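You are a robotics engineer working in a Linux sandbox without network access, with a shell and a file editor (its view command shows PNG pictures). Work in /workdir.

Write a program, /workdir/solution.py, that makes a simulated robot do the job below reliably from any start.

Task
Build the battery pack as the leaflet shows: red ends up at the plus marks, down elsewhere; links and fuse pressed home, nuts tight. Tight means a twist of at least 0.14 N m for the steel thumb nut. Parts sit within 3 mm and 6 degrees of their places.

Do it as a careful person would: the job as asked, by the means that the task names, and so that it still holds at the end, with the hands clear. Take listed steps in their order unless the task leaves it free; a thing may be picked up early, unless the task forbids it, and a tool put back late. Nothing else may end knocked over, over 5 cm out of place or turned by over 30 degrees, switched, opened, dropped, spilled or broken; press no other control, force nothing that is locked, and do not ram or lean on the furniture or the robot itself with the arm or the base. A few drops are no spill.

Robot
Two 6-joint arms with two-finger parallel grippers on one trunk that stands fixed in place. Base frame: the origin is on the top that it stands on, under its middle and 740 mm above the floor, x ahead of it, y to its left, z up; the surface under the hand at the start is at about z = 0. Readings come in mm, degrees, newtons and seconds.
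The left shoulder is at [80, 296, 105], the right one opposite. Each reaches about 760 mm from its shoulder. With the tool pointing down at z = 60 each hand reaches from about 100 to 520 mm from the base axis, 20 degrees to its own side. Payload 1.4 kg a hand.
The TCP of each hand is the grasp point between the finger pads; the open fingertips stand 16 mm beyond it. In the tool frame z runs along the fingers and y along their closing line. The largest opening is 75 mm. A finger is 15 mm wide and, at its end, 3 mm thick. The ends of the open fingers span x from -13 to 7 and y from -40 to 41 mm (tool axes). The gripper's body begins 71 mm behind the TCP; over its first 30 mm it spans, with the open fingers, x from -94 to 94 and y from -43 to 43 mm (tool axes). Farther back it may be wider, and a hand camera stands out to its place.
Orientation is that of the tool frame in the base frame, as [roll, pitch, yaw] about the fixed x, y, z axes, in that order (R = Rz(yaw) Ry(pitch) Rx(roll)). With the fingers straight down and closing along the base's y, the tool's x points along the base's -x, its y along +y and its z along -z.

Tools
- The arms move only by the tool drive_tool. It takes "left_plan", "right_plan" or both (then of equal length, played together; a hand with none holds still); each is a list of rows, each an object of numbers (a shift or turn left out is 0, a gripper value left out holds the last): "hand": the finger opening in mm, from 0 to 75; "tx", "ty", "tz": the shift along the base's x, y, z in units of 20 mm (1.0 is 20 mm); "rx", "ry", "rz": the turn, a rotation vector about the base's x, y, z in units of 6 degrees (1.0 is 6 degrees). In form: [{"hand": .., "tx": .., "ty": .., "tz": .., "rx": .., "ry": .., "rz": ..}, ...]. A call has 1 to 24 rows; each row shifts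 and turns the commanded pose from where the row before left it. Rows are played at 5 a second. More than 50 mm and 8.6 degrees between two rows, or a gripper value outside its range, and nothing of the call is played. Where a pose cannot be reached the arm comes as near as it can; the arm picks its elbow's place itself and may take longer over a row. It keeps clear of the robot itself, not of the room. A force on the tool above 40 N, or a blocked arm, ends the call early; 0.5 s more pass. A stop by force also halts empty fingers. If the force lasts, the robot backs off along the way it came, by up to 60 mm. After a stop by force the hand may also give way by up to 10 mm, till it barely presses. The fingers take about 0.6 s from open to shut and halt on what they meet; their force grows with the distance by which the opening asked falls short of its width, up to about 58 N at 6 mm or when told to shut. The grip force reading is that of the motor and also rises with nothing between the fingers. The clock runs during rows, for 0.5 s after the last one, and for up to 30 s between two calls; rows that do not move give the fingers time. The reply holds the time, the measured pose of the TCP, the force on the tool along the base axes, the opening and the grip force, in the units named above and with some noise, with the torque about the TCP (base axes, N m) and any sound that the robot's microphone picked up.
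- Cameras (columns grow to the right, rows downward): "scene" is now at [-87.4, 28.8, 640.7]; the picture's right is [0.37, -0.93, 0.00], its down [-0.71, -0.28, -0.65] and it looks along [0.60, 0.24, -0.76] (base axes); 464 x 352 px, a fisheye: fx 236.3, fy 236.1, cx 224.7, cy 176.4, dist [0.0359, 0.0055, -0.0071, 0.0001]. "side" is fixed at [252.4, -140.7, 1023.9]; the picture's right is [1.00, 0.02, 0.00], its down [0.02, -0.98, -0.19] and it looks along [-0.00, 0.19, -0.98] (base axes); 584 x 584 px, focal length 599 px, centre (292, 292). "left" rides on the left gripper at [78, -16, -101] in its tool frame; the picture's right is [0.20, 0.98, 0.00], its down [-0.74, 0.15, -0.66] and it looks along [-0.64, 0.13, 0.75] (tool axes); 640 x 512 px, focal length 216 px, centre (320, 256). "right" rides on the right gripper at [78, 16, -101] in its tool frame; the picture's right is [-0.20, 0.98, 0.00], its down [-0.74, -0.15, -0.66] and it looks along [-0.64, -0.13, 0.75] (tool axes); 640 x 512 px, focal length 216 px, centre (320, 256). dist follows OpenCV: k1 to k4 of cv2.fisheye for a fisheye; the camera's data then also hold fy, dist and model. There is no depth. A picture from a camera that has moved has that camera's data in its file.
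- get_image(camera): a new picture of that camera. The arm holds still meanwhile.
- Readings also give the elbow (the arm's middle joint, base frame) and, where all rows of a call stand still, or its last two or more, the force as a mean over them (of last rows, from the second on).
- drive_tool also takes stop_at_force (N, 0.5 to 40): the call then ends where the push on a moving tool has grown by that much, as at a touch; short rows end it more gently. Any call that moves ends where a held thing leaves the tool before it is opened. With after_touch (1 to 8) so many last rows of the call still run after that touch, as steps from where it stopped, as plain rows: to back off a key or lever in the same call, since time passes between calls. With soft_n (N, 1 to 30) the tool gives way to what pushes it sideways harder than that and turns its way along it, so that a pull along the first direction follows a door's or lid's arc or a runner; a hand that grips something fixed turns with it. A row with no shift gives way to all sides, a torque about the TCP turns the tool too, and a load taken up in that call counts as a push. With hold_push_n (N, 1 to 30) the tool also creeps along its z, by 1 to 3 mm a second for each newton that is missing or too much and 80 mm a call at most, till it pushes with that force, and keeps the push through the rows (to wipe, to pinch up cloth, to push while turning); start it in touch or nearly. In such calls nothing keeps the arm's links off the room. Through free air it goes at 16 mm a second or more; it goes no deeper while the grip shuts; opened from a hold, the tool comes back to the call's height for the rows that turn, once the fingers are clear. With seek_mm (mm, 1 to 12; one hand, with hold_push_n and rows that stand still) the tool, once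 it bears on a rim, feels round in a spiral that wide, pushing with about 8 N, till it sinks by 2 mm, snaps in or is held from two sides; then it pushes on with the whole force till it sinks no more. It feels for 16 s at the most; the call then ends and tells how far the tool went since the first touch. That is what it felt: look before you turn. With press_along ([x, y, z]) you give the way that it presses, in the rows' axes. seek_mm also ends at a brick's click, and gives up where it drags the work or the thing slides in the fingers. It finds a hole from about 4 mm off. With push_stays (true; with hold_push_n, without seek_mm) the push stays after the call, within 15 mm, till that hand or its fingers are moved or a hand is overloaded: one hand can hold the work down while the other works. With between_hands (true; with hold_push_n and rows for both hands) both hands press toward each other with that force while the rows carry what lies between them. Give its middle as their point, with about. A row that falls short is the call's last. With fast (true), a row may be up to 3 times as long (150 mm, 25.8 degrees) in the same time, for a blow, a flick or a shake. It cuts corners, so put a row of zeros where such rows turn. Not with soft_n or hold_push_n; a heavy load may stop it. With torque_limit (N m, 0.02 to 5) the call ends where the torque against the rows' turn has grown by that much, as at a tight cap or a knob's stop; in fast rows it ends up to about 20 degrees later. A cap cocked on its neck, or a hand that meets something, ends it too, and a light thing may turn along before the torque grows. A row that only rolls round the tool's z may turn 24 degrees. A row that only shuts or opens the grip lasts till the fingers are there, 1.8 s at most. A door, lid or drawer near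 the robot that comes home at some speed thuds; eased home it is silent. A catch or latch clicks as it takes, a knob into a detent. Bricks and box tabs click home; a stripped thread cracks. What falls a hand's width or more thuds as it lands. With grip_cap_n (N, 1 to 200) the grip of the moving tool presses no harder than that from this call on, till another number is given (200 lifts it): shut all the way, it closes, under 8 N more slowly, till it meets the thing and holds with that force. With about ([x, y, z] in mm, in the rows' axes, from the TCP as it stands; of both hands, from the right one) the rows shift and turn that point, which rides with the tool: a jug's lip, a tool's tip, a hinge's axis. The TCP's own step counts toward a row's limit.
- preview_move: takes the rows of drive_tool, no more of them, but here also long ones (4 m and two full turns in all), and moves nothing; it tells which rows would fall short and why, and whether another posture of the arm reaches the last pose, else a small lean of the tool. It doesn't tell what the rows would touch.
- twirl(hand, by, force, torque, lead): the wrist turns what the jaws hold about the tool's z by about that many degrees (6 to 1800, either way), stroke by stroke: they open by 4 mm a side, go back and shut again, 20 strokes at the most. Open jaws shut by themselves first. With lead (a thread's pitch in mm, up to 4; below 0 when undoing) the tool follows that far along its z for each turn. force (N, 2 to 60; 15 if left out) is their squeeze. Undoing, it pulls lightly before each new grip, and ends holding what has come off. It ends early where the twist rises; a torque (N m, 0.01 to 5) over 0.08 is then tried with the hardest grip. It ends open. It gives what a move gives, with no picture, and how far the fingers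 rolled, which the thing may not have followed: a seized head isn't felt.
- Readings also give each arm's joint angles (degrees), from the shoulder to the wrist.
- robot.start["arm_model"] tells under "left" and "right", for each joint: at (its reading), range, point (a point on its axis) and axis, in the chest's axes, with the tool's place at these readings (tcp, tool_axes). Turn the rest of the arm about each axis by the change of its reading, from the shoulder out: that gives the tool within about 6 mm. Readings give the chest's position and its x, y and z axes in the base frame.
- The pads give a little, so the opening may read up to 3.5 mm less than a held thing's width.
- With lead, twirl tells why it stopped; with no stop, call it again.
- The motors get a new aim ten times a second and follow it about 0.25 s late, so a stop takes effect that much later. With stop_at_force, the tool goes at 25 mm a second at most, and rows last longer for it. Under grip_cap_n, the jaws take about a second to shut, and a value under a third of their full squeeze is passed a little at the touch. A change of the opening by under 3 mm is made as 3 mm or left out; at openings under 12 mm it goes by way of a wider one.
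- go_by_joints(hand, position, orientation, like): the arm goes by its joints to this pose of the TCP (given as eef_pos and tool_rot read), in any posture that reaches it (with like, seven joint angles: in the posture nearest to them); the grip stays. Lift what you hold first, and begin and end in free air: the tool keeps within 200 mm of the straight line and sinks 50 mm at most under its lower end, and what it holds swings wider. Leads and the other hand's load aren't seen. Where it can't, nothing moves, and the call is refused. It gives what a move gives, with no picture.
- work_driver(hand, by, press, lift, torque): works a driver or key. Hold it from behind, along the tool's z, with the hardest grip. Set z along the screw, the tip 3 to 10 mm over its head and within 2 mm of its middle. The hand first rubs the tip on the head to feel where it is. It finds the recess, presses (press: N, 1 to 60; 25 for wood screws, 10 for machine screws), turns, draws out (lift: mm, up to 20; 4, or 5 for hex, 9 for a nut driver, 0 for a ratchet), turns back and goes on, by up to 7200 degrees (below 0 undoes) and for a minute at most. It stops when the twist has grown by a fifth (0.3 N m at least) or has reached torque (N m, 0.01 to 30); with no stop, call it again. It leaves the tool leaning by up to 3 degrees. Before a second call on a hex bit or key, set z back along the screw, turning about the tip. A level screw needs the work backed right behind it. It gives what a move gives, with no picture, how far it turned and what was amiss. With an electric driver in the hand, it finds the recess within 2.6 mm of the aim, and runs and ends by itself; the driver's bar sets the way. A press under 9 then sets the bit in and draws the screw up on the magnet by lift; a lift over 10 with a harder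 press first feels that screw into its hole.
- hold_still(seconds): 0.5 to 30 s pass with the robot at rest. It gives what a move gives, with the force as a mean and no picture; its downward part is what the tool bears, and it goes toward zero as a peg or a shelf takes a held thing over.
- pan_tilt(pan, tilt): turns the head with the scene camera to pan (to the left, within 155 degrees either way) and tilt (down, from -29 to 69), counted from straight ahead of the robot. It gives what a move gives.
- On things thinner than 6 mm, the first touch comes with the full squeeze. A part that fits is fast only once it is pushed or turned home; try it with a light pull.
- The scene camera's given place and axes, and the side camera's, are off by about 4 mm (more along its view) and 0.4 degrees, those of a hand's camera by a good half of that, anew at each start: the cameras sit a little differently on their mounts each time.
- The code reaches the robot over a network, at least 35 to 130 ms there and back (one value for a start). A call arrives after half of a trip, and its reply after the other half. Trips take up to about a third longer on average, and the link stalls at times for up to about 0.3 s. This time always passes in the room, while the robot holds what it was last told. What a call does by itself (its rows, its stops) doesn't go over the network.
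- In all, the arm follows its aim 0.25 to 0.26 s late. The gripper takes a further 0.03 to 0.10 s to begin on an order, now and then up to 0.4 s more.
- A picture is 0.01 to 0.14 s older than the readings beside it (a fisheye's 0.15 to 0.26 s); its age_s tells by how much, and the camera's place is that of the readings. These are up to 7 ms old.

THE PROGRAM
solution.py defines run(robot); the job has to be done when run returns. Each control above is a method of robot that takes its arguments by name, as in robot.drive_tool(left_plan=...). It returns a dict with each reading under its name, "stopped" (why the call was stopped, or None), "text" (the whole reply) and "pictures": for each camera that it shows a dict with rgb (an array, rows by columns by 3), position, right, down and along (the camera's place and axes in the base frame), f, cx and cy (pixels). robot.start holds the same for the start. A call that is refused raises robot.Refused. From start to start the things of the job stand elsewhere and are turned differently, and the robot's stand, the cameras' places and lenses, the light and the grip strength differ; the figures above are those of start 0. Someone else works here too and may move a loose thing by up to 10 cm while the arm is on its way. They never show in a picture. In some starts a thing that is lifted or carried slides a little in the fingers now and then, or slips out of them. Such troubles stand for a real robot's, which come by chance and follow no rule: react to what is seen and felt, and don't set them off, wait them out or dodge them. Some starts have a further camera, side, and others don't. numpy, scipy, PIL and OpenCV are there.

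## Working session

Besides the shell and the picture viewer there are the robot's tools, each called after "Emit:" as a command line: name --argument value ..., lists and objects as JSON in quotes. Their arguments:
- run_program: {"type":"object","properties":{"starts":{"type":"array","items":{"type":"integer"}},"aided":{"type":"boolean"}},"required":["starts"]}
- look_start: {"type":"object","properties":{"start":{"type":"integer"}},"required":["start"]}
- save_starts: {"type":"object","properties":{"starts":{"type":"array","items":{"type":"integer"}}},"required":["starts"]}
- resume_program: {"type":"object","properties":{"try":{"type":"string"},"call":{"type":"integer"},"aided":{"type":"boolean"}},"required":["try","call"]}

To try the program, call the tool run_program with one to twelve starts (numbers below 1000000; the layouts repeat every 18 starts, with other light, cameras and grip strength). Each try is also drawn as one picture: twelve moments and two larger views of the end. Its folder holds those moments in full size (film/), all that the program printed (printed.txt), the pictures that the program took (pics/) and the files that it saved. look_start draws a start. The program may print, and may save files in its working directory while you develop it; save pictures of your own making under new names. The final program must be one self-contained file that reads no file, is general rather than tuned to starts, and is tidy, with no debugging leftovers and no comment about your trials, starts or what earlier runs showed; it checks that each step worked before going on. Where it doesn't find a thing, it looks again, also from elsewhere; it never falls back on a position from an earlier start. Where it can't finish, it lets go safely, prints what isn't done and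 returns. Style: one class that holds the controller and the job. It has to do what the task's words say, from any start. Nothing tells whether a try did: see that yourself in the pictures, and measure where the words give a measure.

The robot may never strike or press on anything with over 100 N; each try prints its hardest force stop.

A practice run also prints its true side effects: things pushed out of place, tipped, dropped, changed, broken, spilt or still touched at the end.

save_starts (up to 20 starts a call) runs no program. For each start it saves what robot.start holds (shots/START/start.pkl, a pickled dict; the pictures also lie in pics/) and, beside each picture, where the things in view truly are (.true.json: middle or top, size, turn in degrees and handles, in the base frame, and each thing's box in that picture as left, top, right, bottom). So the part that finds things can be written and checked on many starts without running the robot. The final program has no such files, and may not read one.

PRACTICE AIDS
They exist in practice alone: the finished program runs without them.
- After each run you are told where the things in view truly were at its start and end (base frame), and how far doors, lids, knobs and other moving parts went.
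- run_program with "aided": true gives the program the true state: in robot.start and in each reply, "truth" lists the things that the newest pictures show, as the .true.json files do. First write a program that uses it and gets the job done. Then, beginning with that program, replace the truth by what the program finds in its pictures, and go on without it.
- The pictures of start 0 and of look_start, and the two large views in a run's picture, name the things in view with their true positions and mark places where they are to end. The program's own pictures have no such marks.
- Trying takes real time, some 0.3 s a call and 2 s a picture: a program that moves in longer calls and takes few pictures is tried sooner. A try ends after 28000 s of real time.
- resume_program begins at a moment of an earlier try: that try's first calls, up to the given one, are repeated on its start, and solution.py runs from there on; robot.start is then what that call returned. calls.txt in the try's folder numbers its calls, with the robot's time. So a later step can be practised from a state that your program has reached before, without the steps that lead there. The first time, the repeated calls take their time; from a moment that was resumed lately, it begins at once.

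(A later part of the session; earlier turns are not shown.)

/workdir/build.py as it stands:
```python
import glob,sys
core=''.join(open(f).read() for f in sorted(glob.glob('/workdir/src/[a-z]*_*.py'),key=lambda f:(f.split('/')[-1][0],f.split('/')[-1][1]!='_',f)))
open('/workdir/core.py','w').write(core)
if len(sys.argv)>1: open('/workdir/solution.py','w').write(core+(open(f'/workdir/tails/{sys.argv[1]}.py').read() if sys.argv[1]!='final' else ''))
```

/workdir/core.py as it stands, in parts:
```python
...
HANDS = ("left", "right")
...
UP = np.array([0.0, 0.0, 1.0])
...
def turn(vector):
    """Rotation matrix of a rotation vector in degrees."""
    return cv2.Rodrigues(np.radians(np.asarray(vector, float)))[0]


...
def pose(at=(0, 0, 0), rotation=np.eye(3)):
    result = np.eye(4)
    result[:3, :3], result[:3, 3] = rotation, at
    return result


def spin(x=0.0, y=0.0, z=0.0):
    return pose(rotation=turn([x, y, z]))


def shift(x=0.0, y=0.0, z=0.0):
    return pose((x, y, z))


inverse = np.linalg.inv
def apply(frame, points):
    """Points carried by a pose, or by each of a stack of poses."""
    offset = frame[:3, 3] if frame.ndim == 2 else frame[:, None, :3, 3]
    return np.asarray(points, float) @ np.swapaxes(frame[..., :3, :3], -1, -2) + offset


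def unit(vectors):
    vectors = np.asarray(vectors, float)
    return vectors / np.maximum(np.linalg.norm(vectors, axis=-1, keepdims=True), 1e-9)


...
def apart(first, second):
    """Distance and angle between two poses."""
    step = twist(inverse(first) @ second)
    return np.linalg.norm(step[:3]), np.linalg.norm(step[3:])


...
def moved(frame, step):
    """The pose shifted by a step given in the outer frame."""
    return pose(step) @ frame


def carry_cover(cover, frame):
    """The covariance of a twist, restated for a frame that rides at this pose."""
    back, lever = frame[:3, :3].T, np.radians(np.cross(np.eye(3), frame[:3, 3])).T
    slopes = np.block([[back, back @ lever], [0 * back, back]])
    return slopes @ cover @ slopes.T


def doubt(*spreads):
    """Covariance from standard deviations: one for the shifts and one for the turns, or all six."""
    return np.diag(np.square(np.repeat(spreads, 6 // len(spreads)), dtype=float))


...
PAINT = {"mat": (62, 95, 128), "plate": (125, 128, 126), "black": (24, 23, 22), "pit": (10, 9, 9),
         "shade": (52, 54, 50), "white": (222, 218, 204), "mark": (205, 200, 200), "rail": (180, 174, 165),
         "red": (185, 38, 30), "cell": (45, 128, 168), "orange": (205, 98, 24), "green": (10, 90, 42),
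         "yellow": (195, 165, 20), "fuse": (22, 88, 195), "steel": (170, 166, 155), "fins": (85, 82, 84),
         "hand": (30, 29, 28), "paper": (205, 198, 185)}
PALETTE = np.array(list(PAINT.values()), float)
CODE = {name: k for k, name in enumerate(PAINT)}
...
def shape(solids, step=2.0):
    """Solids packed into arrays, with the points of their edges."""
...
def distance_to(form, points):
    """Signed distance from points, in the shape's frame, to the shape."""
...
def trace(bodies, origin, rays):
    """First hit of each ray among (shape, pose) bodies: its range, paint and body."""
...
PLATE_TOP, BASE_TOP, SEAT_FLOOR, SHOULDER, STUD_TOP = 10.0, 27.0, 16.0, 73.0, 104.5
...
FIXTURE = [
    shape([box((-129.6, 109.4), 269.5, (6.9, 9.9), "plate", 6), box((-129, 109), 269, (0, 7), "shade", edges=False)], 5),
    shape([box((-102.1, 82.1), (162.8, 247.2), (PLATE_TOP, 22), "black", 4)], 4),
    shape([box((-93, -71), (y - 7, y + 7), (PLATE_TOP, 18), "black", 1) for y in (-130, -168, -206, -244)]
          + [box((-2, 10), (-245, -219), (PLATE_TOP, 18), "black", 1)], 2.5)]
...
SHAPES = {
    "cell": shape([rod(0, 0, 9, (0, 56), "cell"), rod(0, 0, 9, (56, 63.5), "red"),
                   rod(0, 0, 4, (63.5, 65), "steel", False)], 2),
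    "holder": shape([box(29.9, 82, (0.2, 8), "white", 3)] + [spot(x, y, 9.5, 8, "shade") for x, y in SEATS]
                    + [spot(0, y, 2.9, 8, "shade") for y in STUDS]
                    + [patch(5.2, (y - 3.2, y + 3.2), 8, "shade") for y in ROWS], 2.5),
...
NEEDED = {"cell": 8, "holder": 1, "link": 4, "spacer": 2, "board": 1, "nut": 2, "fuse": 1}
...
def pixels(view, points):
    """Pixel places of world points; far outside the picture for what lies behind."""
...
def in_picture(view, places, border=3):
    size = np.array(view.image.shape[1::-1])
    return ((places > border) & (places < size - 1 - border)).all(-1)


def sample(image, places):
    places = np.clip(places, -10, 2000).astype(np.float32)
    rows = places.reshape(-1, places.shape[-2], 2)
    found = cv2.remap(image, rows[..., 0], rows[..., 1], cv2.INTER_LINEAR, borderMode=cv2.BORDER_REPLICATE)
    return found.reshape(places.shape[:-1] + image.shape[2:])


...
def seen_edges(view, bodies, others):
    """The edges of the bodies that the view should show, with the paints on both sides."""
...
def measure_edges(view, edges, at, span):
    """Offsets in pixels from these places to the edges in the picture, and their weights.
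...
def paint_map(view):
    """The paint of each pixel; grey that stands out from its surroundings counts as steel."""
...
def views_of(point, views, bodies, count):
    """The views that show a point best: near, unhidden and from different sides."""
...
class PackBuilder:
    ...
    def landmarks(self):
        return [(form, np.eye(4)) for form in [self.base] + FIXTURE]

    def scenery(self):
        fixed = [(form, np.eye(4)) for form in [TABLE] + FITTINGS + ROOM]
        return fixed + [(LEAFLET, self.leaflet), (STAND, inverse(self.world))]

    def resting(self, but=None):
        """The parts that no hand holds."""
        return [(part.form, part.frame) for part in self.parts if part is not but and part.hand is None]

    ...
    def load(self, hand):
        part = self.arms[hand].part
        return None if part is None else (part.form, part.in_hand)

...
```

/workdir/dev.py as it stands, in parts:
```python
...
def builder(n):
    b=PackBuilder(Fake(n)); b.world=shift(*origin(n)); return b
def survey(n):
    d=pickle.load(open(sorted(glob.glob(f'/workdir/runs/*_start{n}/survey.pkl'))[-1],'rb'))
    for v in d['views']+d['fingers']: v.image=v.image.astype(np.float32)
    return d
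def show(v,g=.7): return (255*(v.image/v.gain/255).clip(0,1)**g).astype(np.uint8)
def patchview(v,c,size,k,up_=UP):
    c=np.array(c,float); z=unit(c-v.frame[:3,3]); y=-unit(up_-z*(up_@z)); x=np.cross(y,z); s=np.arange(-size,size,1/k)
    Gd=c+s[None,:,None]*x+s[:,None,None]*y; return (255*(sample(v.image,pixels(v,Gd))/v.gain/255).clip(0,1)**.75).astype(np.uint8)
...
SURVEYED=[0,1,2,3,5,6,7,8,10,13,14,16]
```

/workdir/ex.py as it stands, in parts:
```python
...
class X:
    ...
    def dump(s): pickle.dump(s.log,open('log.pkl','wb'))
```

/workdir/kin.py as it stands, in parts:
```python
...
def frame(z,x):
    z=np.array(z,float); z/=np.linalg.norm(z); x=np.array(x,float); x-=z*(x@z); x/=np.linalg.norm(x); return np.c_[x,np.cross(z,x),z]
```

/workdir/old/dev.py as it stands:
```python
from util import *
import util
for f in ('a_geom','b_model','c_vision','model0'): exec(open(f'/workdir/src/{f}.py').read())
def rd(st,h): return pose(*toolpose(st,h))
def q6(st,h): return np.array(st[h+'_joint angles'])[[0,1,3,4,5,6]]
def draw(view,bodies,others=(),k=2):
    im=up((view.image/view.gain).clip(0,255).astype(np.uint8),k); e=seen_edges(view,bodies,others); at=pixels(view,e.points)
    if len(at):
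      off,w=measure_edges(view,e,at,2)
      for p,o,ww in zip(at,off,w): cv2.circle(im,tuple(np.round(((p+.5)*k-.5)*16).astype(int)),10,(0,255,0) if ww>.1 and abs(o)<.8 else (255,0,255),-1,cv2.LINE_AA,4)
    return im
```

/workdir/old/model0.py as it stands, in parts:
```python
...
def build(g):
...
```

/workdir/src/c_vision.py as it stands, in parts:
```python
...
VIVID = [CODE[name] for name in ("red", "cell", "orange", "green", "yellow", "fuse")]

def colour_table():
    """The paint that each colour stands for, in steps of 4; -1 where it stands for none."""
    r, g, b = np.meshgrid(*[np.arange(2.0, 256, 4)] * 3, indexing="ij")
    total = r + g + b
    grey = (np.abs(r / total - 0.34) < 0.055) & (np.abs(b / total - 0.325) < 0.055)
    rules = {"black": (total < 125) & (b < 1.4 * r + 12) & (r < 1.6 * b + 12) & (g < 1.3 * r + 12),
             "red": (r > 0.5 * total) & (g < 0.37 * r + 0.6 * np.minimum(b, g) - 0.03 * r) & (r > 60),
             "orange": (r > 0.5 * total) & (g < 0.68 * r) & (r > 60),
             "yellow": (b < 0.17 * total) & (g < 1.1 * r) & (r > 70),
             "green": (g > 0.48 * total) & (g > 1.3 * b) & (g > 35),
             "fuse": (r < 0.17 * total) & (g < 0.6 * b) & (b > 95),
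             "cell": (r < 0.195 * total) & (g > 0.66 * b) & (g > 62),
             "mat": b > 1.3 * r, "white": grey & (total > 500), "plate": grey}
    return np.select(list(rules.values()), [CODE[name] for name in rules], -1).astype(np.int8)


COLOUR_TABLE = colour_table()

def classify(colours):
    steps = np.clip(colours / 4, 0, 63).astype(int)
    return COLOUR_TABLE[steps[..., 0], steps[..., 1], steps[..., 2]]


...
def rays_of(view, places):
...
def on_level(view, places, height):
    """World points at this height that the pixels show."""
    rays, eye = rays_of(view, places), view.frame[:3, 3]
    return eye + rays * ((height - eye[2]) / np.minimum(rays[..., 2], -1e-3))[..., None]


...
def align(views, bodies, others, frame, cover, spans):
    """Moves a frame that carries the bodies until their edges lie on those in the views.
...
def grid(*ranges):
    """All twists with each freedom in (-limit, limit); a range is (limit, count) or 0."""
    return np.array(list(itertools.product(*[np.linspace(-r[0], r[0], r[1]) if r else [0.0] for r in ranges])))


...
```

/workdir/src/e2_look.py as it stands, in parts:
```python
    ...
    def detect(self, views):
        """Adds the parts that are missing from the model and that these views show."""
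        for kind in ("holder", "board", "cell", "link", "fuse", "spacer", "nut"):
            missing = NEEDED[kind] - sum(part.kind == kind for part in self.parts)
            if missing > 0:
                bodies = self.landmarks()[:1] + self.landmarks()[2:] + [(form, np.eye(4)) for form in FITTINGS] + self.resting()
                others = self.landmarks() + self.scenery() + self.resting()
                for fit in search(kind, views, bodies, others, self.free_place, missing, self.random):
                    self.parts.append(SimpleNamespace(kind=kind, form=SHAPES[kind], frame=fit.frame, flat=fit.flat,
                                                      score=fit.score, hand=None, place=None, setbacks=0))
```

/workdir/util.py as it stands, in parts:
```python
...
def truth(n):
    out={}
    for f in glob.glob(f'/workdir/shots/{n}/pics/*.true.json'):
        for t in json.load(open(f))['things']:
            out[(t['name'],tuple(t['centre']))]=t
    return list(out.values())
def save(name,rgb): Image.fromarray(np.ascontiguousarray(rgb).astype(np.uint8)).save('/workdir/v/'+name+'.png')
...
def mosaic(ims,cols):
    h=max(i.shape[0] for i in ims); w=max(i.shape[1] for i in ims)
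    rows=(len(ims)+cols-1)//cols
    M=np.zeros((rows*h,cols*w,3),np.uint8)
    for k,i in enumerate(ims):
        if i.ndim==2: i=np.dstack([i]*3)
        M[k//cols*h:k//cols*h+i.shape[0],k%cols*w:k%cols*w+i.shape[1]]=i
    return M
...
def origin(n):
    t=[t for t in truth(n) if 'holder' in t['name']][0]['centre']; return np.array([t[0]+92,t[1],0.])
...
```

```bash
cd /workdir && cat >> dev.py <<'EOF'
def marks(v,bodies,c,size=30,k=5,others=(),span=2):
    c=np.array(c,float); im=patchview(v,c,size,k); z=unit(c-v.frame[:3,3]); y=-unit(UP-z*z[2]); x=np.cross(y,z)
    if not bodies: return im
    e=seen_edges(v,bodies,others)
    if not len(e.points): return im
    off,w=measure_edges(v,e,pixels(v,e.points),span); good=np.clip(4*w,0,1)*np.exp(-.5*(off/.8)**2)
    eye=v.frame[:3,3]; d=e.points-eye; p=eye+d*(((c-eye)@z)/(d@z))[:,None]-c
    for a,b,g,w_,cl in zip(p@x,p@y,good,w,e.clean): cv2.circle(im,(int((a+size)*k),int((b+size)*k)),2 if cl else 1,(0,255,0) if g>.6 else (255,255,0) if w_>.15 else (255,0,255),-1)
    return im
def loaded(n):
    d=survey(n); b=builder(n); b.world=d['world']
    for h in HANDS:
        for k in ('flaws','flaw_cover','sightings','given_mount','mount'): setattr(b.arms[h],k,getattr(d['arms'][h],k))
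    b.views=d['views']; b.fingers=d['fingers']; return b
EOF
cat > t10.py <<'EOF'
from dev import *
b=loaded(2); parts,L=pickle.load(open('v/parts2.pkl','rb')); b.leaflet=L
ims=[]
for p in [parts[-5+0],parts[3],[p for p in parts if p.kind=='link'][0]][1:]:
    c=apply(p.frame,(p.form.least+p.form.most)/2); oth=b.landmarks()+b.scenery()
    vs=views_of(c,b.views,oth,4)
    for v in vs: ims.append(marks(v,[(p.form,p.frame)],c,38,4,oth))
    for v in vs:
        im=patchview(v,c,38,4); ims.append(im)
save('a',mosaic(ims,4))
EOF
python t10.py
```

```text
(no output)
```

View /workdir/v/a.png

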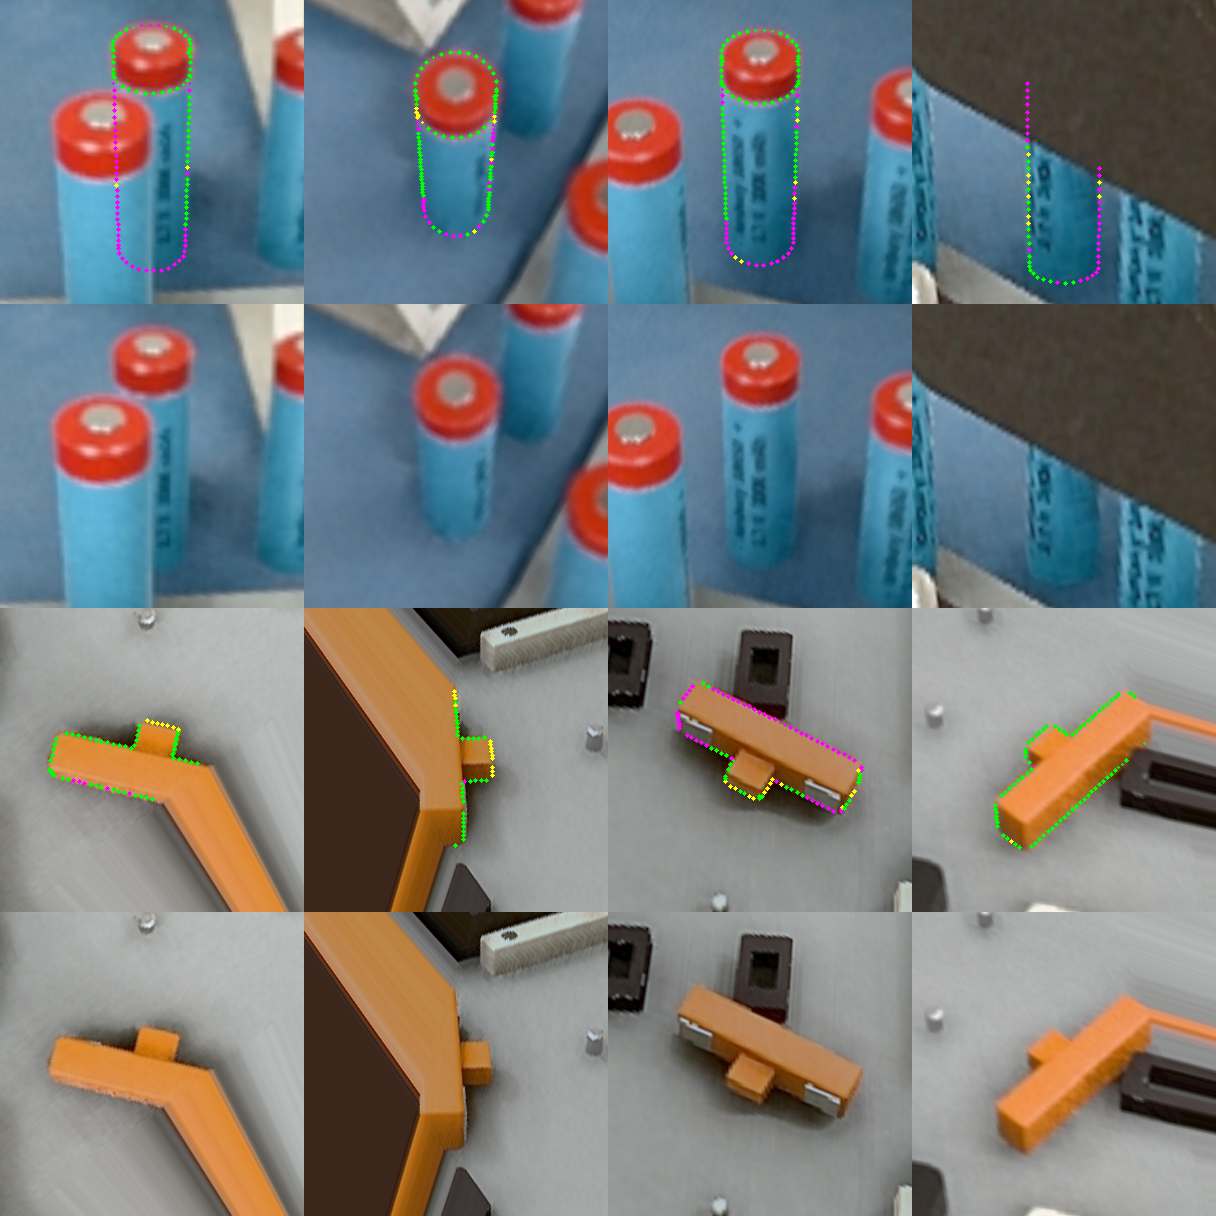

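```bash
cd /workdir && cat > t11.py <<'EOF'
from dev import *
import sys
ims=[]
for n,k in ((2,10),(0,9),(14,10),(7,9)):
    b=loaded(n); v=b.views[k]; p=paint_map(v); P=np.vstack([PALETTE,[255,0,255]])[p]; P[v.steel]=(0,255,255)
    ims+= [show(v),P.astype(np.uint8)]
save('a',cv2.resize(mosaic(ims,2),None,fx=.8,fy=.8,interpolation=cv2.INTER_AREA))
EOF
python t11.py
```

```text
(no output)
```

View /workdir/v/a.png

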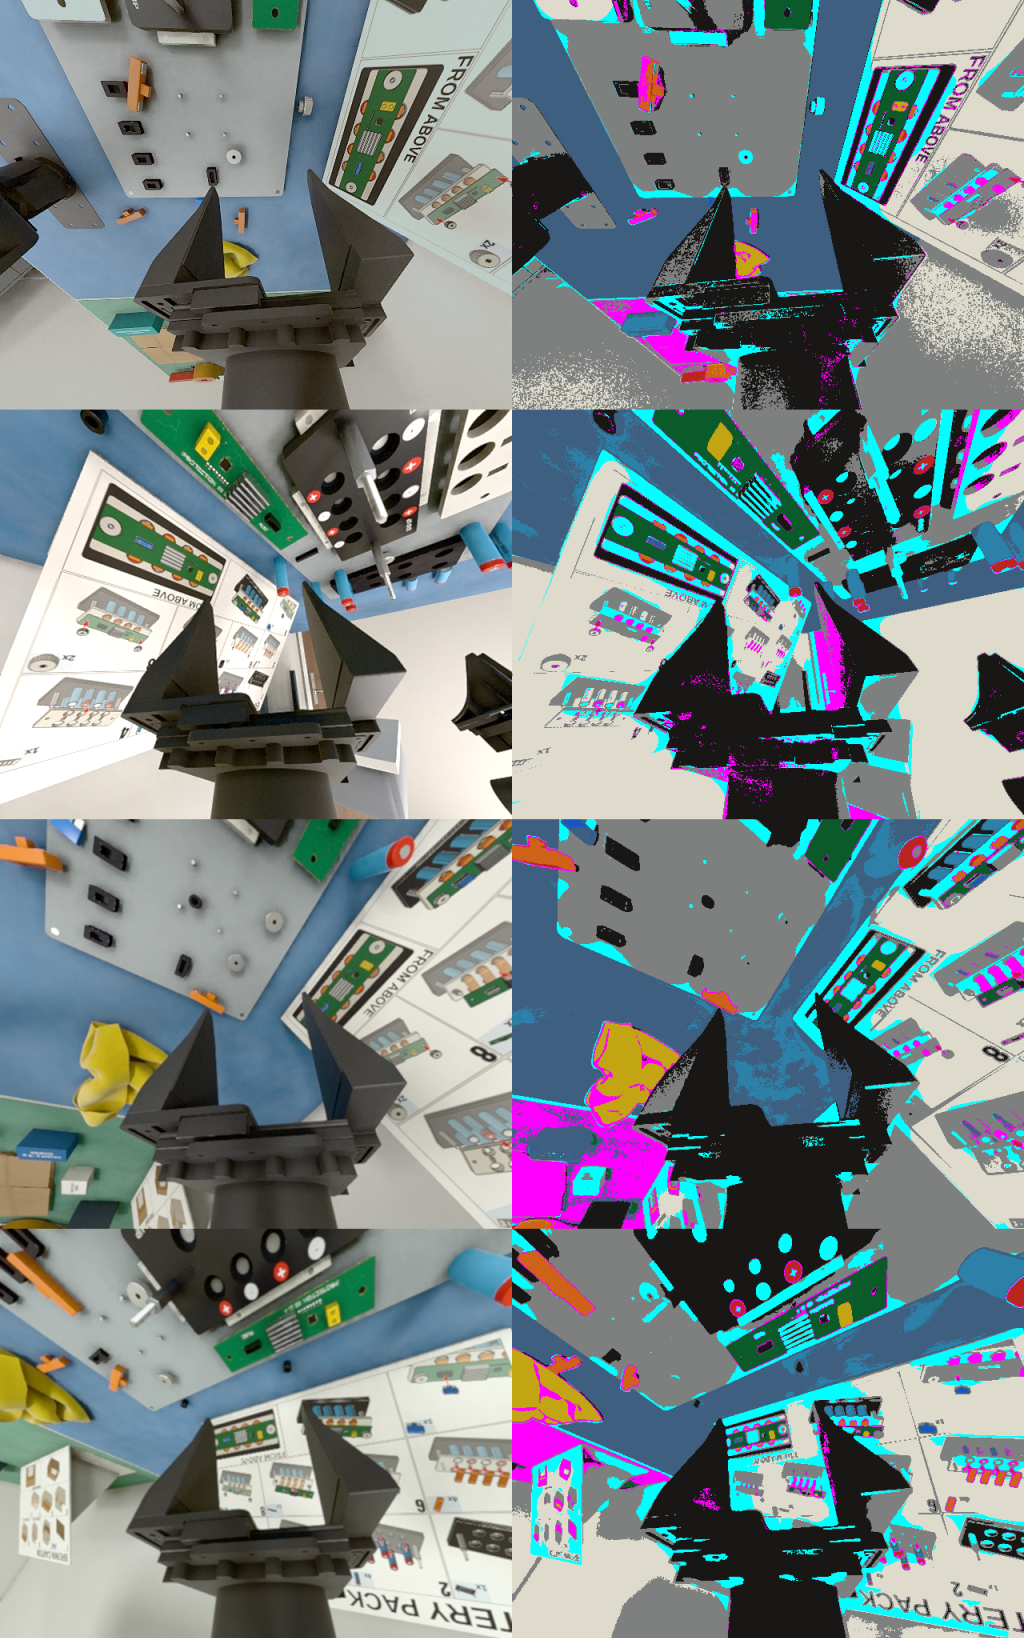

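```bash
cd /workdir && cat > t12.py <<'EOF'
from dev import *
np.set_printoptions(precision=2)
def hsv(c):
    c=np.asarray(c,np.float32).reshape(-1,1,3); return cv2.cvtColor(c/255,cv2.COLOR_RGB2HSV).reshape(-1,3)*(1,100,100)
for n in SURVEYED:
    b=loaded(n); O=origin(n); parts,L=pickle.load(open(f'v/parts{n}.pkl','rb')); b.leaflet=L; b.parts=[p for p in parts if p.kind=='cell']
    pts={'mat':[(x,y,0) for x in (-160,-140,125) for y in range(-250,250,30)],'cell':[apply(p.frame,(0,0,z)) for p in b.parts for z in (15,30,45)],'red':[apply(p.frame,(0,0,58)) for p in b.parts],
      'link':[np.array(t['centre'])-O for t in truth(n) if 'link' in t['name']],'white':[(-92+x,y,26) for x in (-12,12) for y in (-66,66,0)]}
    s='%2d'%n
    for k,P in pts.items():
        P=np.array(P,float); C=[]
        for v in b.views:
            if not v.sure: continue
            d=P-v.frame[:3,3]; r,pa,w=trace(b.landmarks()+b.scenery()+b.resting()+v.own,v.frame[:3,3],unit(d)); at=pixels(v,P)
            ok=in_picture(v,at)&(r>np.linalg.norm(d,axis=1)-(25 if k=='cell' else 10))&(np.linalg.norm(d,axis=1)<350)
            if k in('cell','red'): ok&=pa==CODE[k]
            if ok.any(): C.append(sample(v.image,at[ok])/v.gain)
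        H=hsv(np.vstack(C)); q=np.percentile(H,[12,50,88],axis=0).round().astype(int); s+=' | %s H%d-%d S%d-%d V%d-%d'%(k,q[0,0],q[2,0],q[0,1],q[2,1],q[0,2],q[2,2])
    print(s)
EOF
python t12.py
```

```text
 0 | mat H208-211 S43-53 V45-66 | cell H196-202 S54-83 V38-78 | red H3-8 S70-96 V64-86 | link H23-27 S77-97 V73-91 | white H29-43 S8-15 V85-109
 1 | mat H205-211 S39-52 V43-68 | cell H197-202 S59-81 V43-67 | red H4-6 S72-93 V61-93 | link H22-27 S73-94 V69-98 | white H37-51 S8-18 V83-111
 2 | mat H206-211 S38-48 V39-66 | cell H198-203 S63-81 V39-75 | red H4-7 S68-91 V65-85 | link H21-29 S67-97 V53-83 | white H39-150 S5-11 V80-97
 3 | mat H112-210 S42-64 V27-62 | cell H196-200 S73-89 V40-63 | red H5-7 S80-97 V59-78 | link H25-28 S78-97 V60-101 | white H39-57 S10-13 V83-96
 5 | mat H204-212 S35-54 V35-67 | cell H196-201 S64-77 V41-61 | red H4-8 S66-92 V50-71 | link H21-26 S70-98 V49-103 | white H30-58 S7-14 V69-112
 6 | mat H145-210 S40-66 V30-66 | cell H198-201 S68-80 V38-67 | red H3-8 S69-90 V45-74 | link H19-28 S60-98 V52-88 | white H46-121 S3-10 V71-93
 7 | mat H204-210 S34-58 V44-74 | cell H196-201 S70-88 V43-73 | red H4-7 S79-97 V63-96 | link H23-29 S75-96 V67-103 | white H31-145 S6-13 V92-111
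 8 | mat H201-211 S37-51 V33-65 | cell H194-200 S64-84 V40-67 | red H5-8 S67-97 V62-92 | link H20-27 S68-97 V69-92 | white H35-47 S10-19 V73-103
10 | mat H204-211 S39-56 V37-61 | cell H199-202 S64-78 V43-75 | red H5-8 S67-94 V66-88 | link H22-27 S74-97 V64-85 | white H29-39 S6-12 V79-95
13 | mat H206-211 S39-49 V45-64 | cell H196-201 S55-79 V46-71 | red H4-7 S70-94 V61-82 | link H20-26 S69-93 V67-90 | white H33-52 S7-15 V80-100
14 | mat H205-210 S44-61 V38-66 | cell H197-201 S66-84 V47-71 | red H4-6 S80-93 V61-89 | link H21-28 S69-98 V70-103 | white H37-50 S8-16 V79-118
16 | mat H204-211 S44-57 V38-67 | cell H197-201 S69-85 V47-79 | red H5-7 S73-93 V60-95 | link H24-28 S90-100 V56-85 | white H34-57 S6-15 V88-114
```

```bash
cd /workdir && python - <<'EOF'
import re
s=open('src/c_vision.py').read()
a=s.index('def colour_table():'); b=s.index('COLOUR_TABLE = colour_table()')
s=s[:a]+'''def colour_table():
    """The paint that each colour stands for, in steps of 4; -1 where it stands for none."""
    colours = np.stack(np.meshgrid(*[np.arange(2, 256, 4, dtype=np.float32) / 255] * 3, indexing="ij"), -1)
    hue, purity, value = cv2.cvtColor(colours.reshape(-1, 1, 3), cv2.COLOR_RGB2HSV).reshape(-1, 3).T

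    def tint(low, high, least_purity, least_value):
        return ((hue - low) % 360 < high - low) & (purity > least_purity) & (value > least_value)

    rules = {"black": (value < 0.19) & (purity * value < 0.03 + 0.2 * value), "red": tint(-15, 14, 0.5, 0.22),
             "orange": tint(14, 37, 0.45, 0.22), "yellow": tint(37, 70, 0.5, 0.25), "green": tint(110, 175, 0.4, 0.12),
             "fuse": tint(212, 240, 0.68, 0.33), "cell": tint(185, 203.5, 0.56, 0.24), "mat": tint(180, 240, 0.27, 0),
             "white": (purity < 0.27) & (value > 0.64), "plate": purity < 0.27}
    return np.select(list(rules.values()), [CODE[name] for name in rules], -1).astype(np.int8).reshape(64, 64, 64)


'''+s[b:]
open('src/c_vision.py','w').write(s)
EOF
cat > src/c2_find.py <<'EOF'


# ---------------------------------------------------------------- finding parts

WORK_LOW, WORK_HIGH = np.array([-390.0, -560, 0]), np.array([300.0, 580, 125])
SIDEWAYS, UPSIDE_DOWN, UPRIGHT = spin(x=90), spin(x=180), np.eye(4)


def looks(paint, anchor, size, rests, slack):
    """How a kind is searched for: the paint, place and size of a telling blob, and its ways to lie.

    A part within slack degrees of lying flat is taken to lie flat.
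    """
    return SimpleNamespace(paint=paint, anchor=np.array(anchor, float), size=size, rests=rests, slack=slack)


LOOKS = {"holder": looks("white", (0, 0, 6), (35, 150), [UPRIGHT], 1),
         "board": looks("green", (0, 0, 2), (20, 120), [UPRIGHT, spin(y=25), spin(y=-25)], 1),
         "cell": looks("red", (0, 0, 60), (5, 26), [UPRIGHT, SIDEWAYS, UPSIDE_DOWN], 3),
         "link": looks("orange", (0, 0, 4), (9, 45), [SIDEWAYS, UPSIDE_DOWN, UPRIGHT, spin(x=135), spin(x=50)], 3),
         "fuse": looks("fuse", (0, 0, 4), (6, 24), [SIDEWAYS, spin(x=55), spin(x=125), UPSIDE_DOWN], 6),
         "spacer": looks("black", (0, 0, 7), (7, 20), [UPRIGHT, SIDEWAYS], 9),
         "nut": looks("steel", (0, 0, 9), (7, 26), [UPRIGHT, SIDEWAYS, UPSIDE_DOWN], 10)}


def middle_of(form):
    return (form.least + form.most) / 2


def ways_to_lie(kind, step):
    upright_rod = [SHAPES[kind].round.all() and abs(rest[2, 2]) > 0.99 for rest in LOOKS[kind].rests]
    return np.array([spin(z=heading) @ rest for rest, any_heading in zip(LOOKS[kind].rests, upright_rod)
                     for heading in ([0] if any_heading else range(0, 360, step))])


def paint_map(view):
    """The paint of each pixel; the view also gets the slope of its brightness."""
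    if not hasattr(view, "paints"):
        colours = view.image / view.gain.astype(np.float32)
        view.paints = classify(colours)
        level = cv2.GaussianBlur(np.log(colours[..., 0] + colours[..., 1] + 30), (0, 0), 0.9)
        view.slope = np.dstack(np.gradient(level)[::-1])
    return view.paints


def corners(solid):
    if not solid.round:
        return np.array(list(itertools.product(*zip(solid.low, solid.high))))
    ring = np.exp(2j * np.pi * np.arange(10) / 10) * (solid.high[0] - solid.low[0]) / 1.92
    middle = (solid.low + solid.high) / 2
    return np.vstack([np.c_[middle[0] + ring.real, middle[1] + ring.imag, np.full(10, z)]
                      for z in (solid.low[2], solid.high[2])])


def known_map(view, bodies, paint):
    """Where the bodies cover the view: their range in each pixel, and the pixels that may have this paint."""
    reach, explained = np.full(view.image.shape[:2], 1e5, np.float32), np.zeros(view.image.shape[:2], np.uint8)
    kin = {"black": ("black", "pit", "shade", "hand", "fins", "white", "green"), "white": ("white", "paper"),
           "steel": tuple(PAINT), "red": ("red", "orange"), "orange": ("red", "orange")}.get(paint, (paint,))
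    eye, drawn = view.frame[:3, 3], []
    for form, frame in bodies:
        for solid in form.solids:
            points = apply(frame, corners(solid))
            if ((points - eye) @ view.frame[:3, 2]).min() > 8:
                hull = cv2.convexHull(np.round(pixels(view, points)).astype(np.int32))
                drawn.append((np.linalg.norm(points.mean(0) - eye), hull, solid.paint))
    for distance, hull, own in sorted(drawn, key=lambda entry: -entry[0]):
        cv2.fillConvexPoly(reach, hull, float(distance))
        if own in kin:
            cv2.fillConvexPoly(explained, hull, 1)
    return reach, cv2.dilate(explained, np.ones((5, 5) if paint == "steel" else (3, 3))) > 0


def steel_map(view):
    """Pixels that may show steel: grey ones on the mat and uneven ones on the smooth plate."""
    places = np.dstack(np.meshgrid(*map(np.arange, view.image.shape[1::-1])))
    plate, inner, outer = FIXTURE[0], True, False
    for height in (0, PLATE_TOP):
        off = (np.abs(on_level(view, places, height) - middle_of(plate)) - (plate.most - plate.least) / 2)[..., :2].max(2)
        inner, outer = (off < -3) & inner | (height == 0), (off < 2.5) | outer
    grey = np.isin(paint_map(view), [CODE["plate"], CODE["white"]])
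    return grey & np.where(inner, np.linalg.norm(view.slope, axis=2) > 0.028, ~outer)


def evidence(view, bodies, paint):
    """The blobs of a paint that no known body explains, as a map and as a list of centres and sizes."""
    reach, explained = known_map(view, bodies + view.own, paint)
    mask = ((steel_map(view) if paint == "steel" else paint_map(view) == CODE[paint]) & ~explained).astype(np.uint8)
    if paint in ("steel", "green", "white"):
        mask = cv2.morphologyEx(mask, cv2.MORPH_CLOSE, np.ones((7, 7)))
    outlines = [line for line in cv2.findContours(mask, cv2.RETR_EXTERNAL, cv2.CHAIN_APPROX_SIMPLE)[0]
                if cv2.contourArea(line) > 4]
    filled = cv2.drawContours(np.zeros_like(mask), outlines, -1, 1, cv2.FILLED)
    moments = [cv2.moments(line) for line in outlines]
    return SimpleNamespace(view=view, reach=reach, explained=explained, filled=filled,
                           depth=cv2.distanceTransform(filled, cv2.DIST_L2, 3),
                           blobs=[(m["m10"] / m["m00"], m["m01"] / m["m00"], m["m00"] ** 0.5 + 1) for m in moments])


def lookup(proof, points):
    """Rows and columns of world points in a view, and whether the view should show them."""
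    view = proof.view
    at = pixels(view, points)
    shown = in_picture(view, at, 1)
    column, row = np.moveaxis(np.where(shown[..., None], np.round(at), 0).astype(int), -1, 0)
    return row, column, shown & (proof.reach[row, column] > np.linalg.norm(points - view.frame[:3, 3], axis=-1) - 6)


def seeds(kind, proofs, free):
    """Places, best first, at which the rays through a kind's blobs meet in several views."""
    top = 32 if kind == "nut" else WORK_HIGH[2]
    heights, lines, (least, most) = np.arange(2.0, top, 2), [], LOOKS[kind].size
    for proof in proofs:
        view = proof.view
        for x, y, size in proof.blobs:
            line = on_level(view, np.tile((x, y), (len(heights), 1)), heights)
            depth = (line - view.frame[:3, 3]) @ view.frame[:3, 2]
            fits = (size * depth > least * view.f) & (size * depth < 1.4 * most * view.f)
            fits &= ((line > WORK_LOW) & (line < WORK_HIGH)).all(1)
            if fits.any():
                lines.append(np.where(fits[:, None], line, 1e4))
    if not lines:
        return
    lines = np.array(lines)
    votes, hits, chances = np.zeros((3,) + lines.shape[:2])
    for proof in proofs:
        row, column, shown = lookup(proof, lines)
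        depth = proof.depth[row, column]
        weight = shown * np.minimum(1, 250 / np.linalg.norm(lines - proof.view.frame[:3, 3], axis=2)) ** 3
        hits, chances = hits + shown * (depth > 0), chances + weight
        votes += weight * np.where(depth > 0, 1 + 0.08 * np.minimum(depth, 6), np.where(proof.explained[row, column], 0, -0.7))
    votes = np.where((hits >= 2) & (lines[..., 0] < 5e3), votes / (chances + 1), -9)
    best, found = votes.argmax(1), []
    for k in np.argsort(-votes.max(1)):
        point = lines[k, best[k]]
        if votes[k, best[k]] > 0.15 and all(np.linalg.norm(point - other) > 0.45 * most for other in found) and free(point):
            found.append(point)
            yield point


@functools.lru_cache(maxsize=None)
def probes(kind):
    """Points just under the coloured skin of a kind, with their paints."""
    form = SHAPES[kind]
    solid = (form.bulky & (np.isin(form.paint, VIVID) | (form.paint == form.paint[0])))[form.owner]
    middle = ((form.low + form.high) / 2)[form.owner][solid]
    inset = form.points[solid] - np.clip(form.points[solid] - middle, -1, 1)
    points, paints = np.vstack([inset, inset, (inset + middle) / 2]), np.tile(form.paint[form.owner][solid], 3)
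    few = np.random.default_rng(0).choice(len(points), 70, replace=False)
    return points[few], paints[few]


def agreement(kind, proofs, frames):
    """For each pose of a part, how well the views show its paints there: 0 to 1."""
    points, paints = probes(kind)
    points, total = apply(frames, points), 0.0
    for proof in proofs:
        row, column, shown = lookup(proof, points)
        seen = proof.view.paints[row, column]
        match = np.where(seen == paints, 1, 0.6 * (np.isin(seen, paints) | (proof.filled[row, column] > 0)))
        total = total + np.where(shown, match, 0.5).mean(1)
    return total / len(proofs)


def poses_by_paint(kind, seed, proofs, random):
    """Likely poses of a coloured part, by a random search from its ways to lie at the seed."""
    guide, middle = LOOKS[kind], pose(middle_of(SHAPES[kind]))
    frames = pose(seed) @ ways_to_lie(kind, 10) @ pose(-guide.anchor) @ middle
    starts = []
    for k in np.argsort(-agreement(kind, proofs, frames @ inverse(middle))):
        if len(starts) < 6 and all(apart(frames[k], other)[1] > 28 for other in starts):
            starts.append(frames[k])
    frames, spread = np.array(starts), np.r_[1 + 0.22 * (SHAPES[kind].most - SHAPES[kind].least), 8, 8, 8]
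    for scale in np.geomspace(1, 0.15, 9):
        moves = scale * spread * random.normal(size=(60, 6)) * (random.random((60, 6)) < 0.55)
        moves[0] = 0
        steps = np.tile(np.eye(4), (len(moves), 1, 1))
        steps[:, :3, :3], steps[:, :3, 3] = Rotation.from_rotvec(moves[:, 3:], degrees=True).as_matrix(), moves[:, :3]
        tries = frames[:, None] @ steps
        merit = agreement(kind, proofs, tries.reshape(-1, 4, 4) @ inverse(middle)).reshape(len(frames), -1)
        frames, merit = tries[np.arange(len(frames)), merit.argmax(1)], merit.max(1)
    return [frames[k] @ inverse(middle) for k in np.argsort(-merit)[:3] if merit[k] > max(0.5, merit.max() - 0.08)]


def poses_by_edges(kind, seed, views, others):
    """Likely poses of a steel part: where, lying flat near the seed, its edges meet most contrast."""
    form, steps, found = SHAPES[kind], grid((7.5, 11), (7.5, 11), 0), []
    level = PLATE_TOP if distance_to(FIXTURE[0], np.array([[seed[0], seed[1], 8.0]]))[0] < 0 else 0.0
    for way in ways_to_lie(kind, 24):
        frame = pose(seed) @ way @ pose(-LOOKS[kind].anchor)
        frame = moved(frame, (0, 0, level - apply(frame, form.points)[:, 2].min()))
        contrast = []
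        for view in views:
            edges = seen_edges(view, [(form, frame)], others)
            if len(edges.points):
                slope = sample(view.slope, pixels(view, edges.points + steps[:, None]))
                contrast.append(np.minimum(np.abs((slope * edges.normal).sum(2)), 0.07))
        if contrast:
            merit = np.hstack(contrast).mean(1)
            found.append((merit.max(), moved(frame, steps[merit.argmax()])))
    return [frame for merit, frame in sorted(found, key=lambda entry: -entry[0])[:3] if merit > 0.02]


def overlap(kind, frame, views, others):
    """How well the part's paints and those in the views cover each other: 0 to 1."""
    form = SHAPES[kind]
    telling = set(probes(kind)[1])
    counts = {paint: np.zeros(2) for paint in telling}
    for view in views:
        at = pixels(view, apply(frame, form.points))
        margin = 0.12 * np.ptp(at, axis=0).max() + 1
        low, high = np.maximum(at.min(0) - margin, 0), np.minimum(at.max(0) + margin, np.array(view.image.shape[1::-1]) - 1)
        if (high - low).min() < 3:
            continue
        step = int(np.sqrt(np.prod(high - low) / 1500)) + 1
        places = np.dstack(np.meshgrid(*[np.arange(int(a), int(b), step) for a, b in zip(low, high)])).reshape(-1, 2)
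        _, due, which = trace([(form, frame)] + others + view.own, view.frame[:3, 3], rays_of(view, places))
        seen, weight = paint_map(view)[places[:, 1], places[:, 0]], min(1, 500 / len(places))
        for paint in telling:
            steel = paint == CODE["steel"]
            own, shown = (which == 0) & (due == paint), np.isin(seen, [CODE["plate"], CODE["white"]] if steel else paint)
            stray = shown & (due != paint) & (due == CODE["mat"] if steel else PALETTE[due].sum(1) > 200)
            counts[paint] += weight * np.array([(own & shown).sum(), own.sum() + 0.5 * stray.sum()])
    return np.mean([hit / (total + 3) for hit, total in counts.values()])


def views_of(point, radius, views, bodies, count):
    """The views that best show a ball about a point: near, whole, unhidden and from different sides."""
    ranked, ball = [], point + radius * np.vstack([np.zeros(3), np.eye(3)[:2], -np.eye(3)[:2]])
    for view in views:
        ways = ball - view.frame[:3, 3]
        ranges, inside = np.linalg.norm(ways, axis=1), in_picture(view, pixels(view, ball), 5)
        if inside[0]:
            shown = inside & (trace(bodies + view.own, view.frame[:3, 3], unit(ways))[0] > ranges - 12 - radius / 2)
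            cost = (ways[0] @ view.frame[:3, 2] + 2 * ranges[0]) * (3 - 2 * shown.mean() + 0.3 * (not view.sure))
            ranked += [[cost, unit(ways[0]), view]] * bool(shown.any())
    chosen = []
    while ranked and len(chosen) < count:
        _, way, view = ranked.pop(int(np.argmin([entry[0] for entry in ranked])))
        chosen.append(view)
        for entry in ranked:
            entry[0] *= 1 + 0.6 * np.exp(-np.sum((entry[1] - way) ** 2) / 0.3 ** 2)
    return chosen


def level_doubt(frame, across, height, tilt, heading):
    """Covariance, in a body's own axes, of doubts that are given in the world's."""
    return carry_cover(doubt(across, across, height, tilt, tilt, heading), pose(rotation=frame[:3, :3]))


def laid_flat(kind, frame):
    """The pose made exact, if the part very nearly rests on a level surface; else None."""
    form = SHAPES[kind]
    for rest in LOOKS[kind].rests:
        up = rest[2, :3] * (np.sign(rest[2, :3] @ frame[2, :3]) if abs(rest[2, 2]) < 0.01 or kind == "spacer" else 1)
        if form.round.all() and abs(rest[2, 2]) < 0.01:
            up = unit(frame[2, :3] * (1, 1, 0))
        if np.abs(rest[2, :3]).max() < 0.99 or up @ frame[2, :3] < np.cos(np.radians(LOOKS[kind].slack)):
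            continue
        middle = apply(frame, middle_of(form))
        flat = pose(middle, turn(np.degrees(np.cross(frame[:3, :3] @ up, UP)))) @ pose(-middle) @ frame
        lowest = apply(flat, form.points)[:, 2].min() - 0.15
        for level in (0.0, PLATE_TOP, 18.0):
            if abs(lowest - level) < 1.6:
                return moved(flat, (0, 0, level - lowest))
    return None


def fit_resting(kind, frame, views, others, spans):
    """Fits a part that lies about to the views, and lays it flat where it is nearly so."""
    form = SHAPES[kind]
    found = align(views, [(form, frame)], others, frame, doubt(4, 8), spans)
    flat, found.flat = laid_flat(kind, found.frame), False
    if flat is not None:
        level = align(views, [(form, flat)], others, flat, level_doubt(flat, 2, 0.2, 0.2, 4), (2, 2))
        if level.score > found.score - 0.08:
            found, level.flat = level, True
    found.overlap = overlap(kind, found.frame, views, others)
    found.merit = (found.score + found.overlap) / 2 + 0.03 * found.flat
    return found


def search(kind, views, bodies, others, free, wanted, random):
    """Up to so many parts of a kind, beside the known bodies, that the views show."""
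    proofs, form, found = [evidence(view, bodies, LOOKS[kind].paint) for view in views], SHAPES[kind], []

    def vacant(point):
        return free(point) and all(distance_to(form, apply(inverse(fit.frame), [point]))[0] > 3 for fit in found)

    for seed in itertools.islice(seeds(kind, proofs, vacant), wanted + 10):
        known = others + [(form, fit.frame) for fit in found]
        best = views_of(seed, min(35, np.max(form.most - form.least) / 2), views, known, 4)
        if len(best) < 2:
            continue
        if kind == "nut":
            frames = poses_by_edges(kind, seed, best[:3], known)
        else:
            frames = poses_by_paint(kind, seed, [proof for proof in proofs if id(proof.view) in map(id, best)], random)
        if kind == "board":
            frames += [frame @ spin(z=180) for frame in frames[:1]]
        fits = [fit_resting(kind, frame, best, known, (3, 2, 2) if kind == "nut" else (5, 4, 3, 2, 2)) for frame in frames]
        fits = [fit for fit in fits if fit.count > 25 and fit.overlap > 0.4 and vacant(apply(fit.frame, middle_of(form)))]
        fit = max(fits, key=lambda fit: fit.merit, default=None)
        DEBUG(kind, seed, fit)
        if fit is not None and fit.merit > (0.7 if kind == "nut" else 0.5):
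            found.append(fit)
        if sum(fit.merit > 0.7 for fit in found) >= wanted:
            break
    return sorted(found, key=lambda fit: -fit.merit)[:wanted]


def DEBUG(*a):
    pass


def leaflet_in(views):
    """The pose of the leaflet's stand, from the line where its paper meets the mat; None if unseen."""
    x, y = np.meshgrid(np.arange(136.0, 216, 2), np.arange(-300.0, 301, 10))
    points, paper = np.stack([x, y, 0 * x], -1), np.zeros(x.shape)
    for view in views:
        at = pixels(view, points)
        shown = in_picture(view, at)
        seen = paint_map(view)[tuple(np.where(shown[..., None], np.round(at), 0).astype(int)[..., ::-1].transpose(2, 0, 1))]
        paper += shown * (np.isin(seen, [CODE["white"], CODE["plate"]]) * 1.0 - (seen == CODE["mat"]))
    paper = np.clip(paper, -2, 2)
    tries = [(foot, slope, middle) for foot in range(142, 205, 2) for slope in np.linspace(-0.12, 0.12, 17)
             for middle in range(-80, 81, 10)]
    merit = [(paper * (np.abs(y - middle) < 210) * (x > foot - slope * (y - middle))).sum() for foot, slope, middle in tries]
    foot, slope, middle = tries[int(np.argmax(merit))]
    return shift(foot - 1, middle) @ spin(z=np.degrees(slope)) @ spin(y=14) if max(merit) > 300 else None
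EOF
sed -i 's/for kind in ("holder", "board", "cell", "link", "fuse", "spacer", "nut"):/for kind in LOOKS:/; s/score=fit.score, hand=None/score=fit.merit, hand=None/' src/e2_look.py
cat > t9.py <<'EOF'
from dev import *
import sys,core
def dbg(kind,seed,fit):
    if kind in os.environ.get('K','').split(','): print('  ',kind,seed.round(),None if fit is None else '%s e%.2f o%.2f n%d tilt%d'%(fit.frame[:3,3].round(),fit.score,fit.overlap,fit.count,np.degrees(np.arccos(np.clip(fit.frame[2,2],-1,1)))))
core.DEBUG=dbg
if __name__=='__main__':
  for n in [int(a) for a in sys.argv[1:]] or SURVEYED:
    b=loaded(n); t=time.time(); L=leaflet_in(b.views); b.leaflet=L if L is not None else b.leaflet; t1=time.time()
    b.detect(b.views); O=origin(n); out={}
    for p in b.parts:
        c=apply(p.frame,(p.form.least+p.form.most)/2); T=[np.linalg.norm(np.array(x['centre'])-O-c) for x in truth(n) if x['name'].endswith(p.kind)]
        tilt=np.degrees(np.arccos(np.clip(p.frame[2,2],-1,1)))
        out.setdefault(p.kind,[]).append(('' if T and min(T)<1.2 else '%.1f'%min(T) if T and min(T)<4 else '(%d,%d,%d)'%tuple(c))+'/%d'%(100*p.score)+('' if p.flat and tilt<1 else '%s%d'%('f' if p.flat else 't',round(tilt))))
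    print(n,'%.0fs'%(time.time()-t1),' | '.join(k[:2]+('!!' if len(out.get(k,[]))<NEEDED[k] else '')+' '+' '.join(out.get(k,[])) for k in NEEDED))
    pickle.dump((b.parts,b.leaflet),open(f'/workdir/v/parts{n}.pkl','wb'))
EOF
cat > both.sh <<'EOF'
#!/bin/bash
export OMP_NUM_THREADS=1 OPENBLAS_NUM_THREADS=1
cd /workdir; python build.py; (python $1 0 1 2 3 5 6 > /tmp/a.txt 2>&1 &  python $1 7 8 10 13 14 16 > /tmp/b.txt 2>&1; wait); cat /tmp/a.txt /tmp/b.txt
EOF
chmod +x both.sh; ./both.sh t9.py
```

```text
0 12s ce /82 /81 /80 /78 /77 /72 /66f90 /58f90 | ho /93 | li /76f90 /68f90 (22,-319,11)/64t170 (-17,-227,12)/61t35 | sp /83 3.1/65t28 | bo /79t4 | nu (-10,138,17)/88 (34,-206,17)/87 | fu!! 
1 12s ce /81 /78 /76 /73 /70 /70 /68 2.4/57t5 | ho!!  | li /91t89 /89f90 /87t79 /77t88 | sp /84 /80 | bo /75 | nu (-17,-228,16)/90 (107,-191,17)/88 | fu (-63,-180,14)/50t103
2 14s ce /80 /77 /76 /75 /74 /73 /71 /71 | ho!!  | li /87f90 /77f90 /66f90 (-142,-307,4)/52t68 | sp /83 /79 | bo /84t2 | nu /89 (121,-143,9)/71f90 | fu (-19,-281,7)/67t52
3 15s ce /89 /87 /86 /85 /81 /77 /77 /75 | ho /96 | li /88f90 /88t87 /83f90 (-194,-174,10)/54t161 | sp /84 /76 | bo /59t31 | nu (58,-167,17)/82 (126,-185,7)/71 | fu!! 
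5 18s ce!! /75 /73 /73 /68 /67 /62 | ho (-92,27,22)/67 | li /85t94 /67t86 /65f180 /61t97 | sp /82 /75 | bo /75t3 | nu!! (120,-133,7)/80 | fu!! 
6 20s ce!! /79 /77 /73 /73 /65 /53f90 /52f90 | ho!!  | li!! /91f90 /87f90 /80f90 | sp /83 /82 | bo /59t19 | nu!! (39,-123,17)/89 | fu!! 
7 11s ce /83 /81 /78 /78 /76 /73 /73 /73 | ho /88 | li!! /90f90 /88f90 1.3/67t76 | sp /71 /66t10 | bo /77t1 | nu (-11,-111,17)/88 (66,-175,17)/80 | fu!! 
8 13s ce /85 /82 /82 /81 /75 /74 /71 /54f90 | ho (-92,56,22)/54 | li /87f90 /82f90 /80f90 2.1/75t63 | sp /83 /80f90 | bo /85 | nu (79,105,17)/90 (127,-37,7)/75 | fu!! 
10 10s ce!! /84 /81 /78 /78 /78 /67 /54f90 | ho /96 | li /88f90 /83f90 /71f180 (-180,-241,1)/59t11 | sp /84 /83 | bo!!  | nu (65,-178,17)/86 (100,-187,17)/86 | fu!! 
13 12s ce /83 /82 /80 /69f90 /67 /67 /66 /58f90 | ho /95 | li /78f90 3.7/62t64 (-138,-120,9)/62t15 1.8/56t82 | sp /73 /67 | bo /82 | nu (32,-119,17)/78 (92,-191,17)/78 | fu!! 
14 12s ce!! /81 /75 /74 /73 /73 /55f90 | ho!!  | li /83f90 /72f90 (-251,-237,12)/68t93 3.7/57t165 | sp /88 /80 | bo /79t2 | nu /87 (57,-196,17)/86 | fu!! 
16 10s ce /81 /77 /77 /76 /74 /72 /72 /69 | ho /96 | li /86f90 /85f90 1.3/73f90 (-198,-211,12)/56t179 | sp /81 /77 | bo!!  | nu (127,-144,7)/75 (120,-184,9)/71f90 | fu!! 
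```

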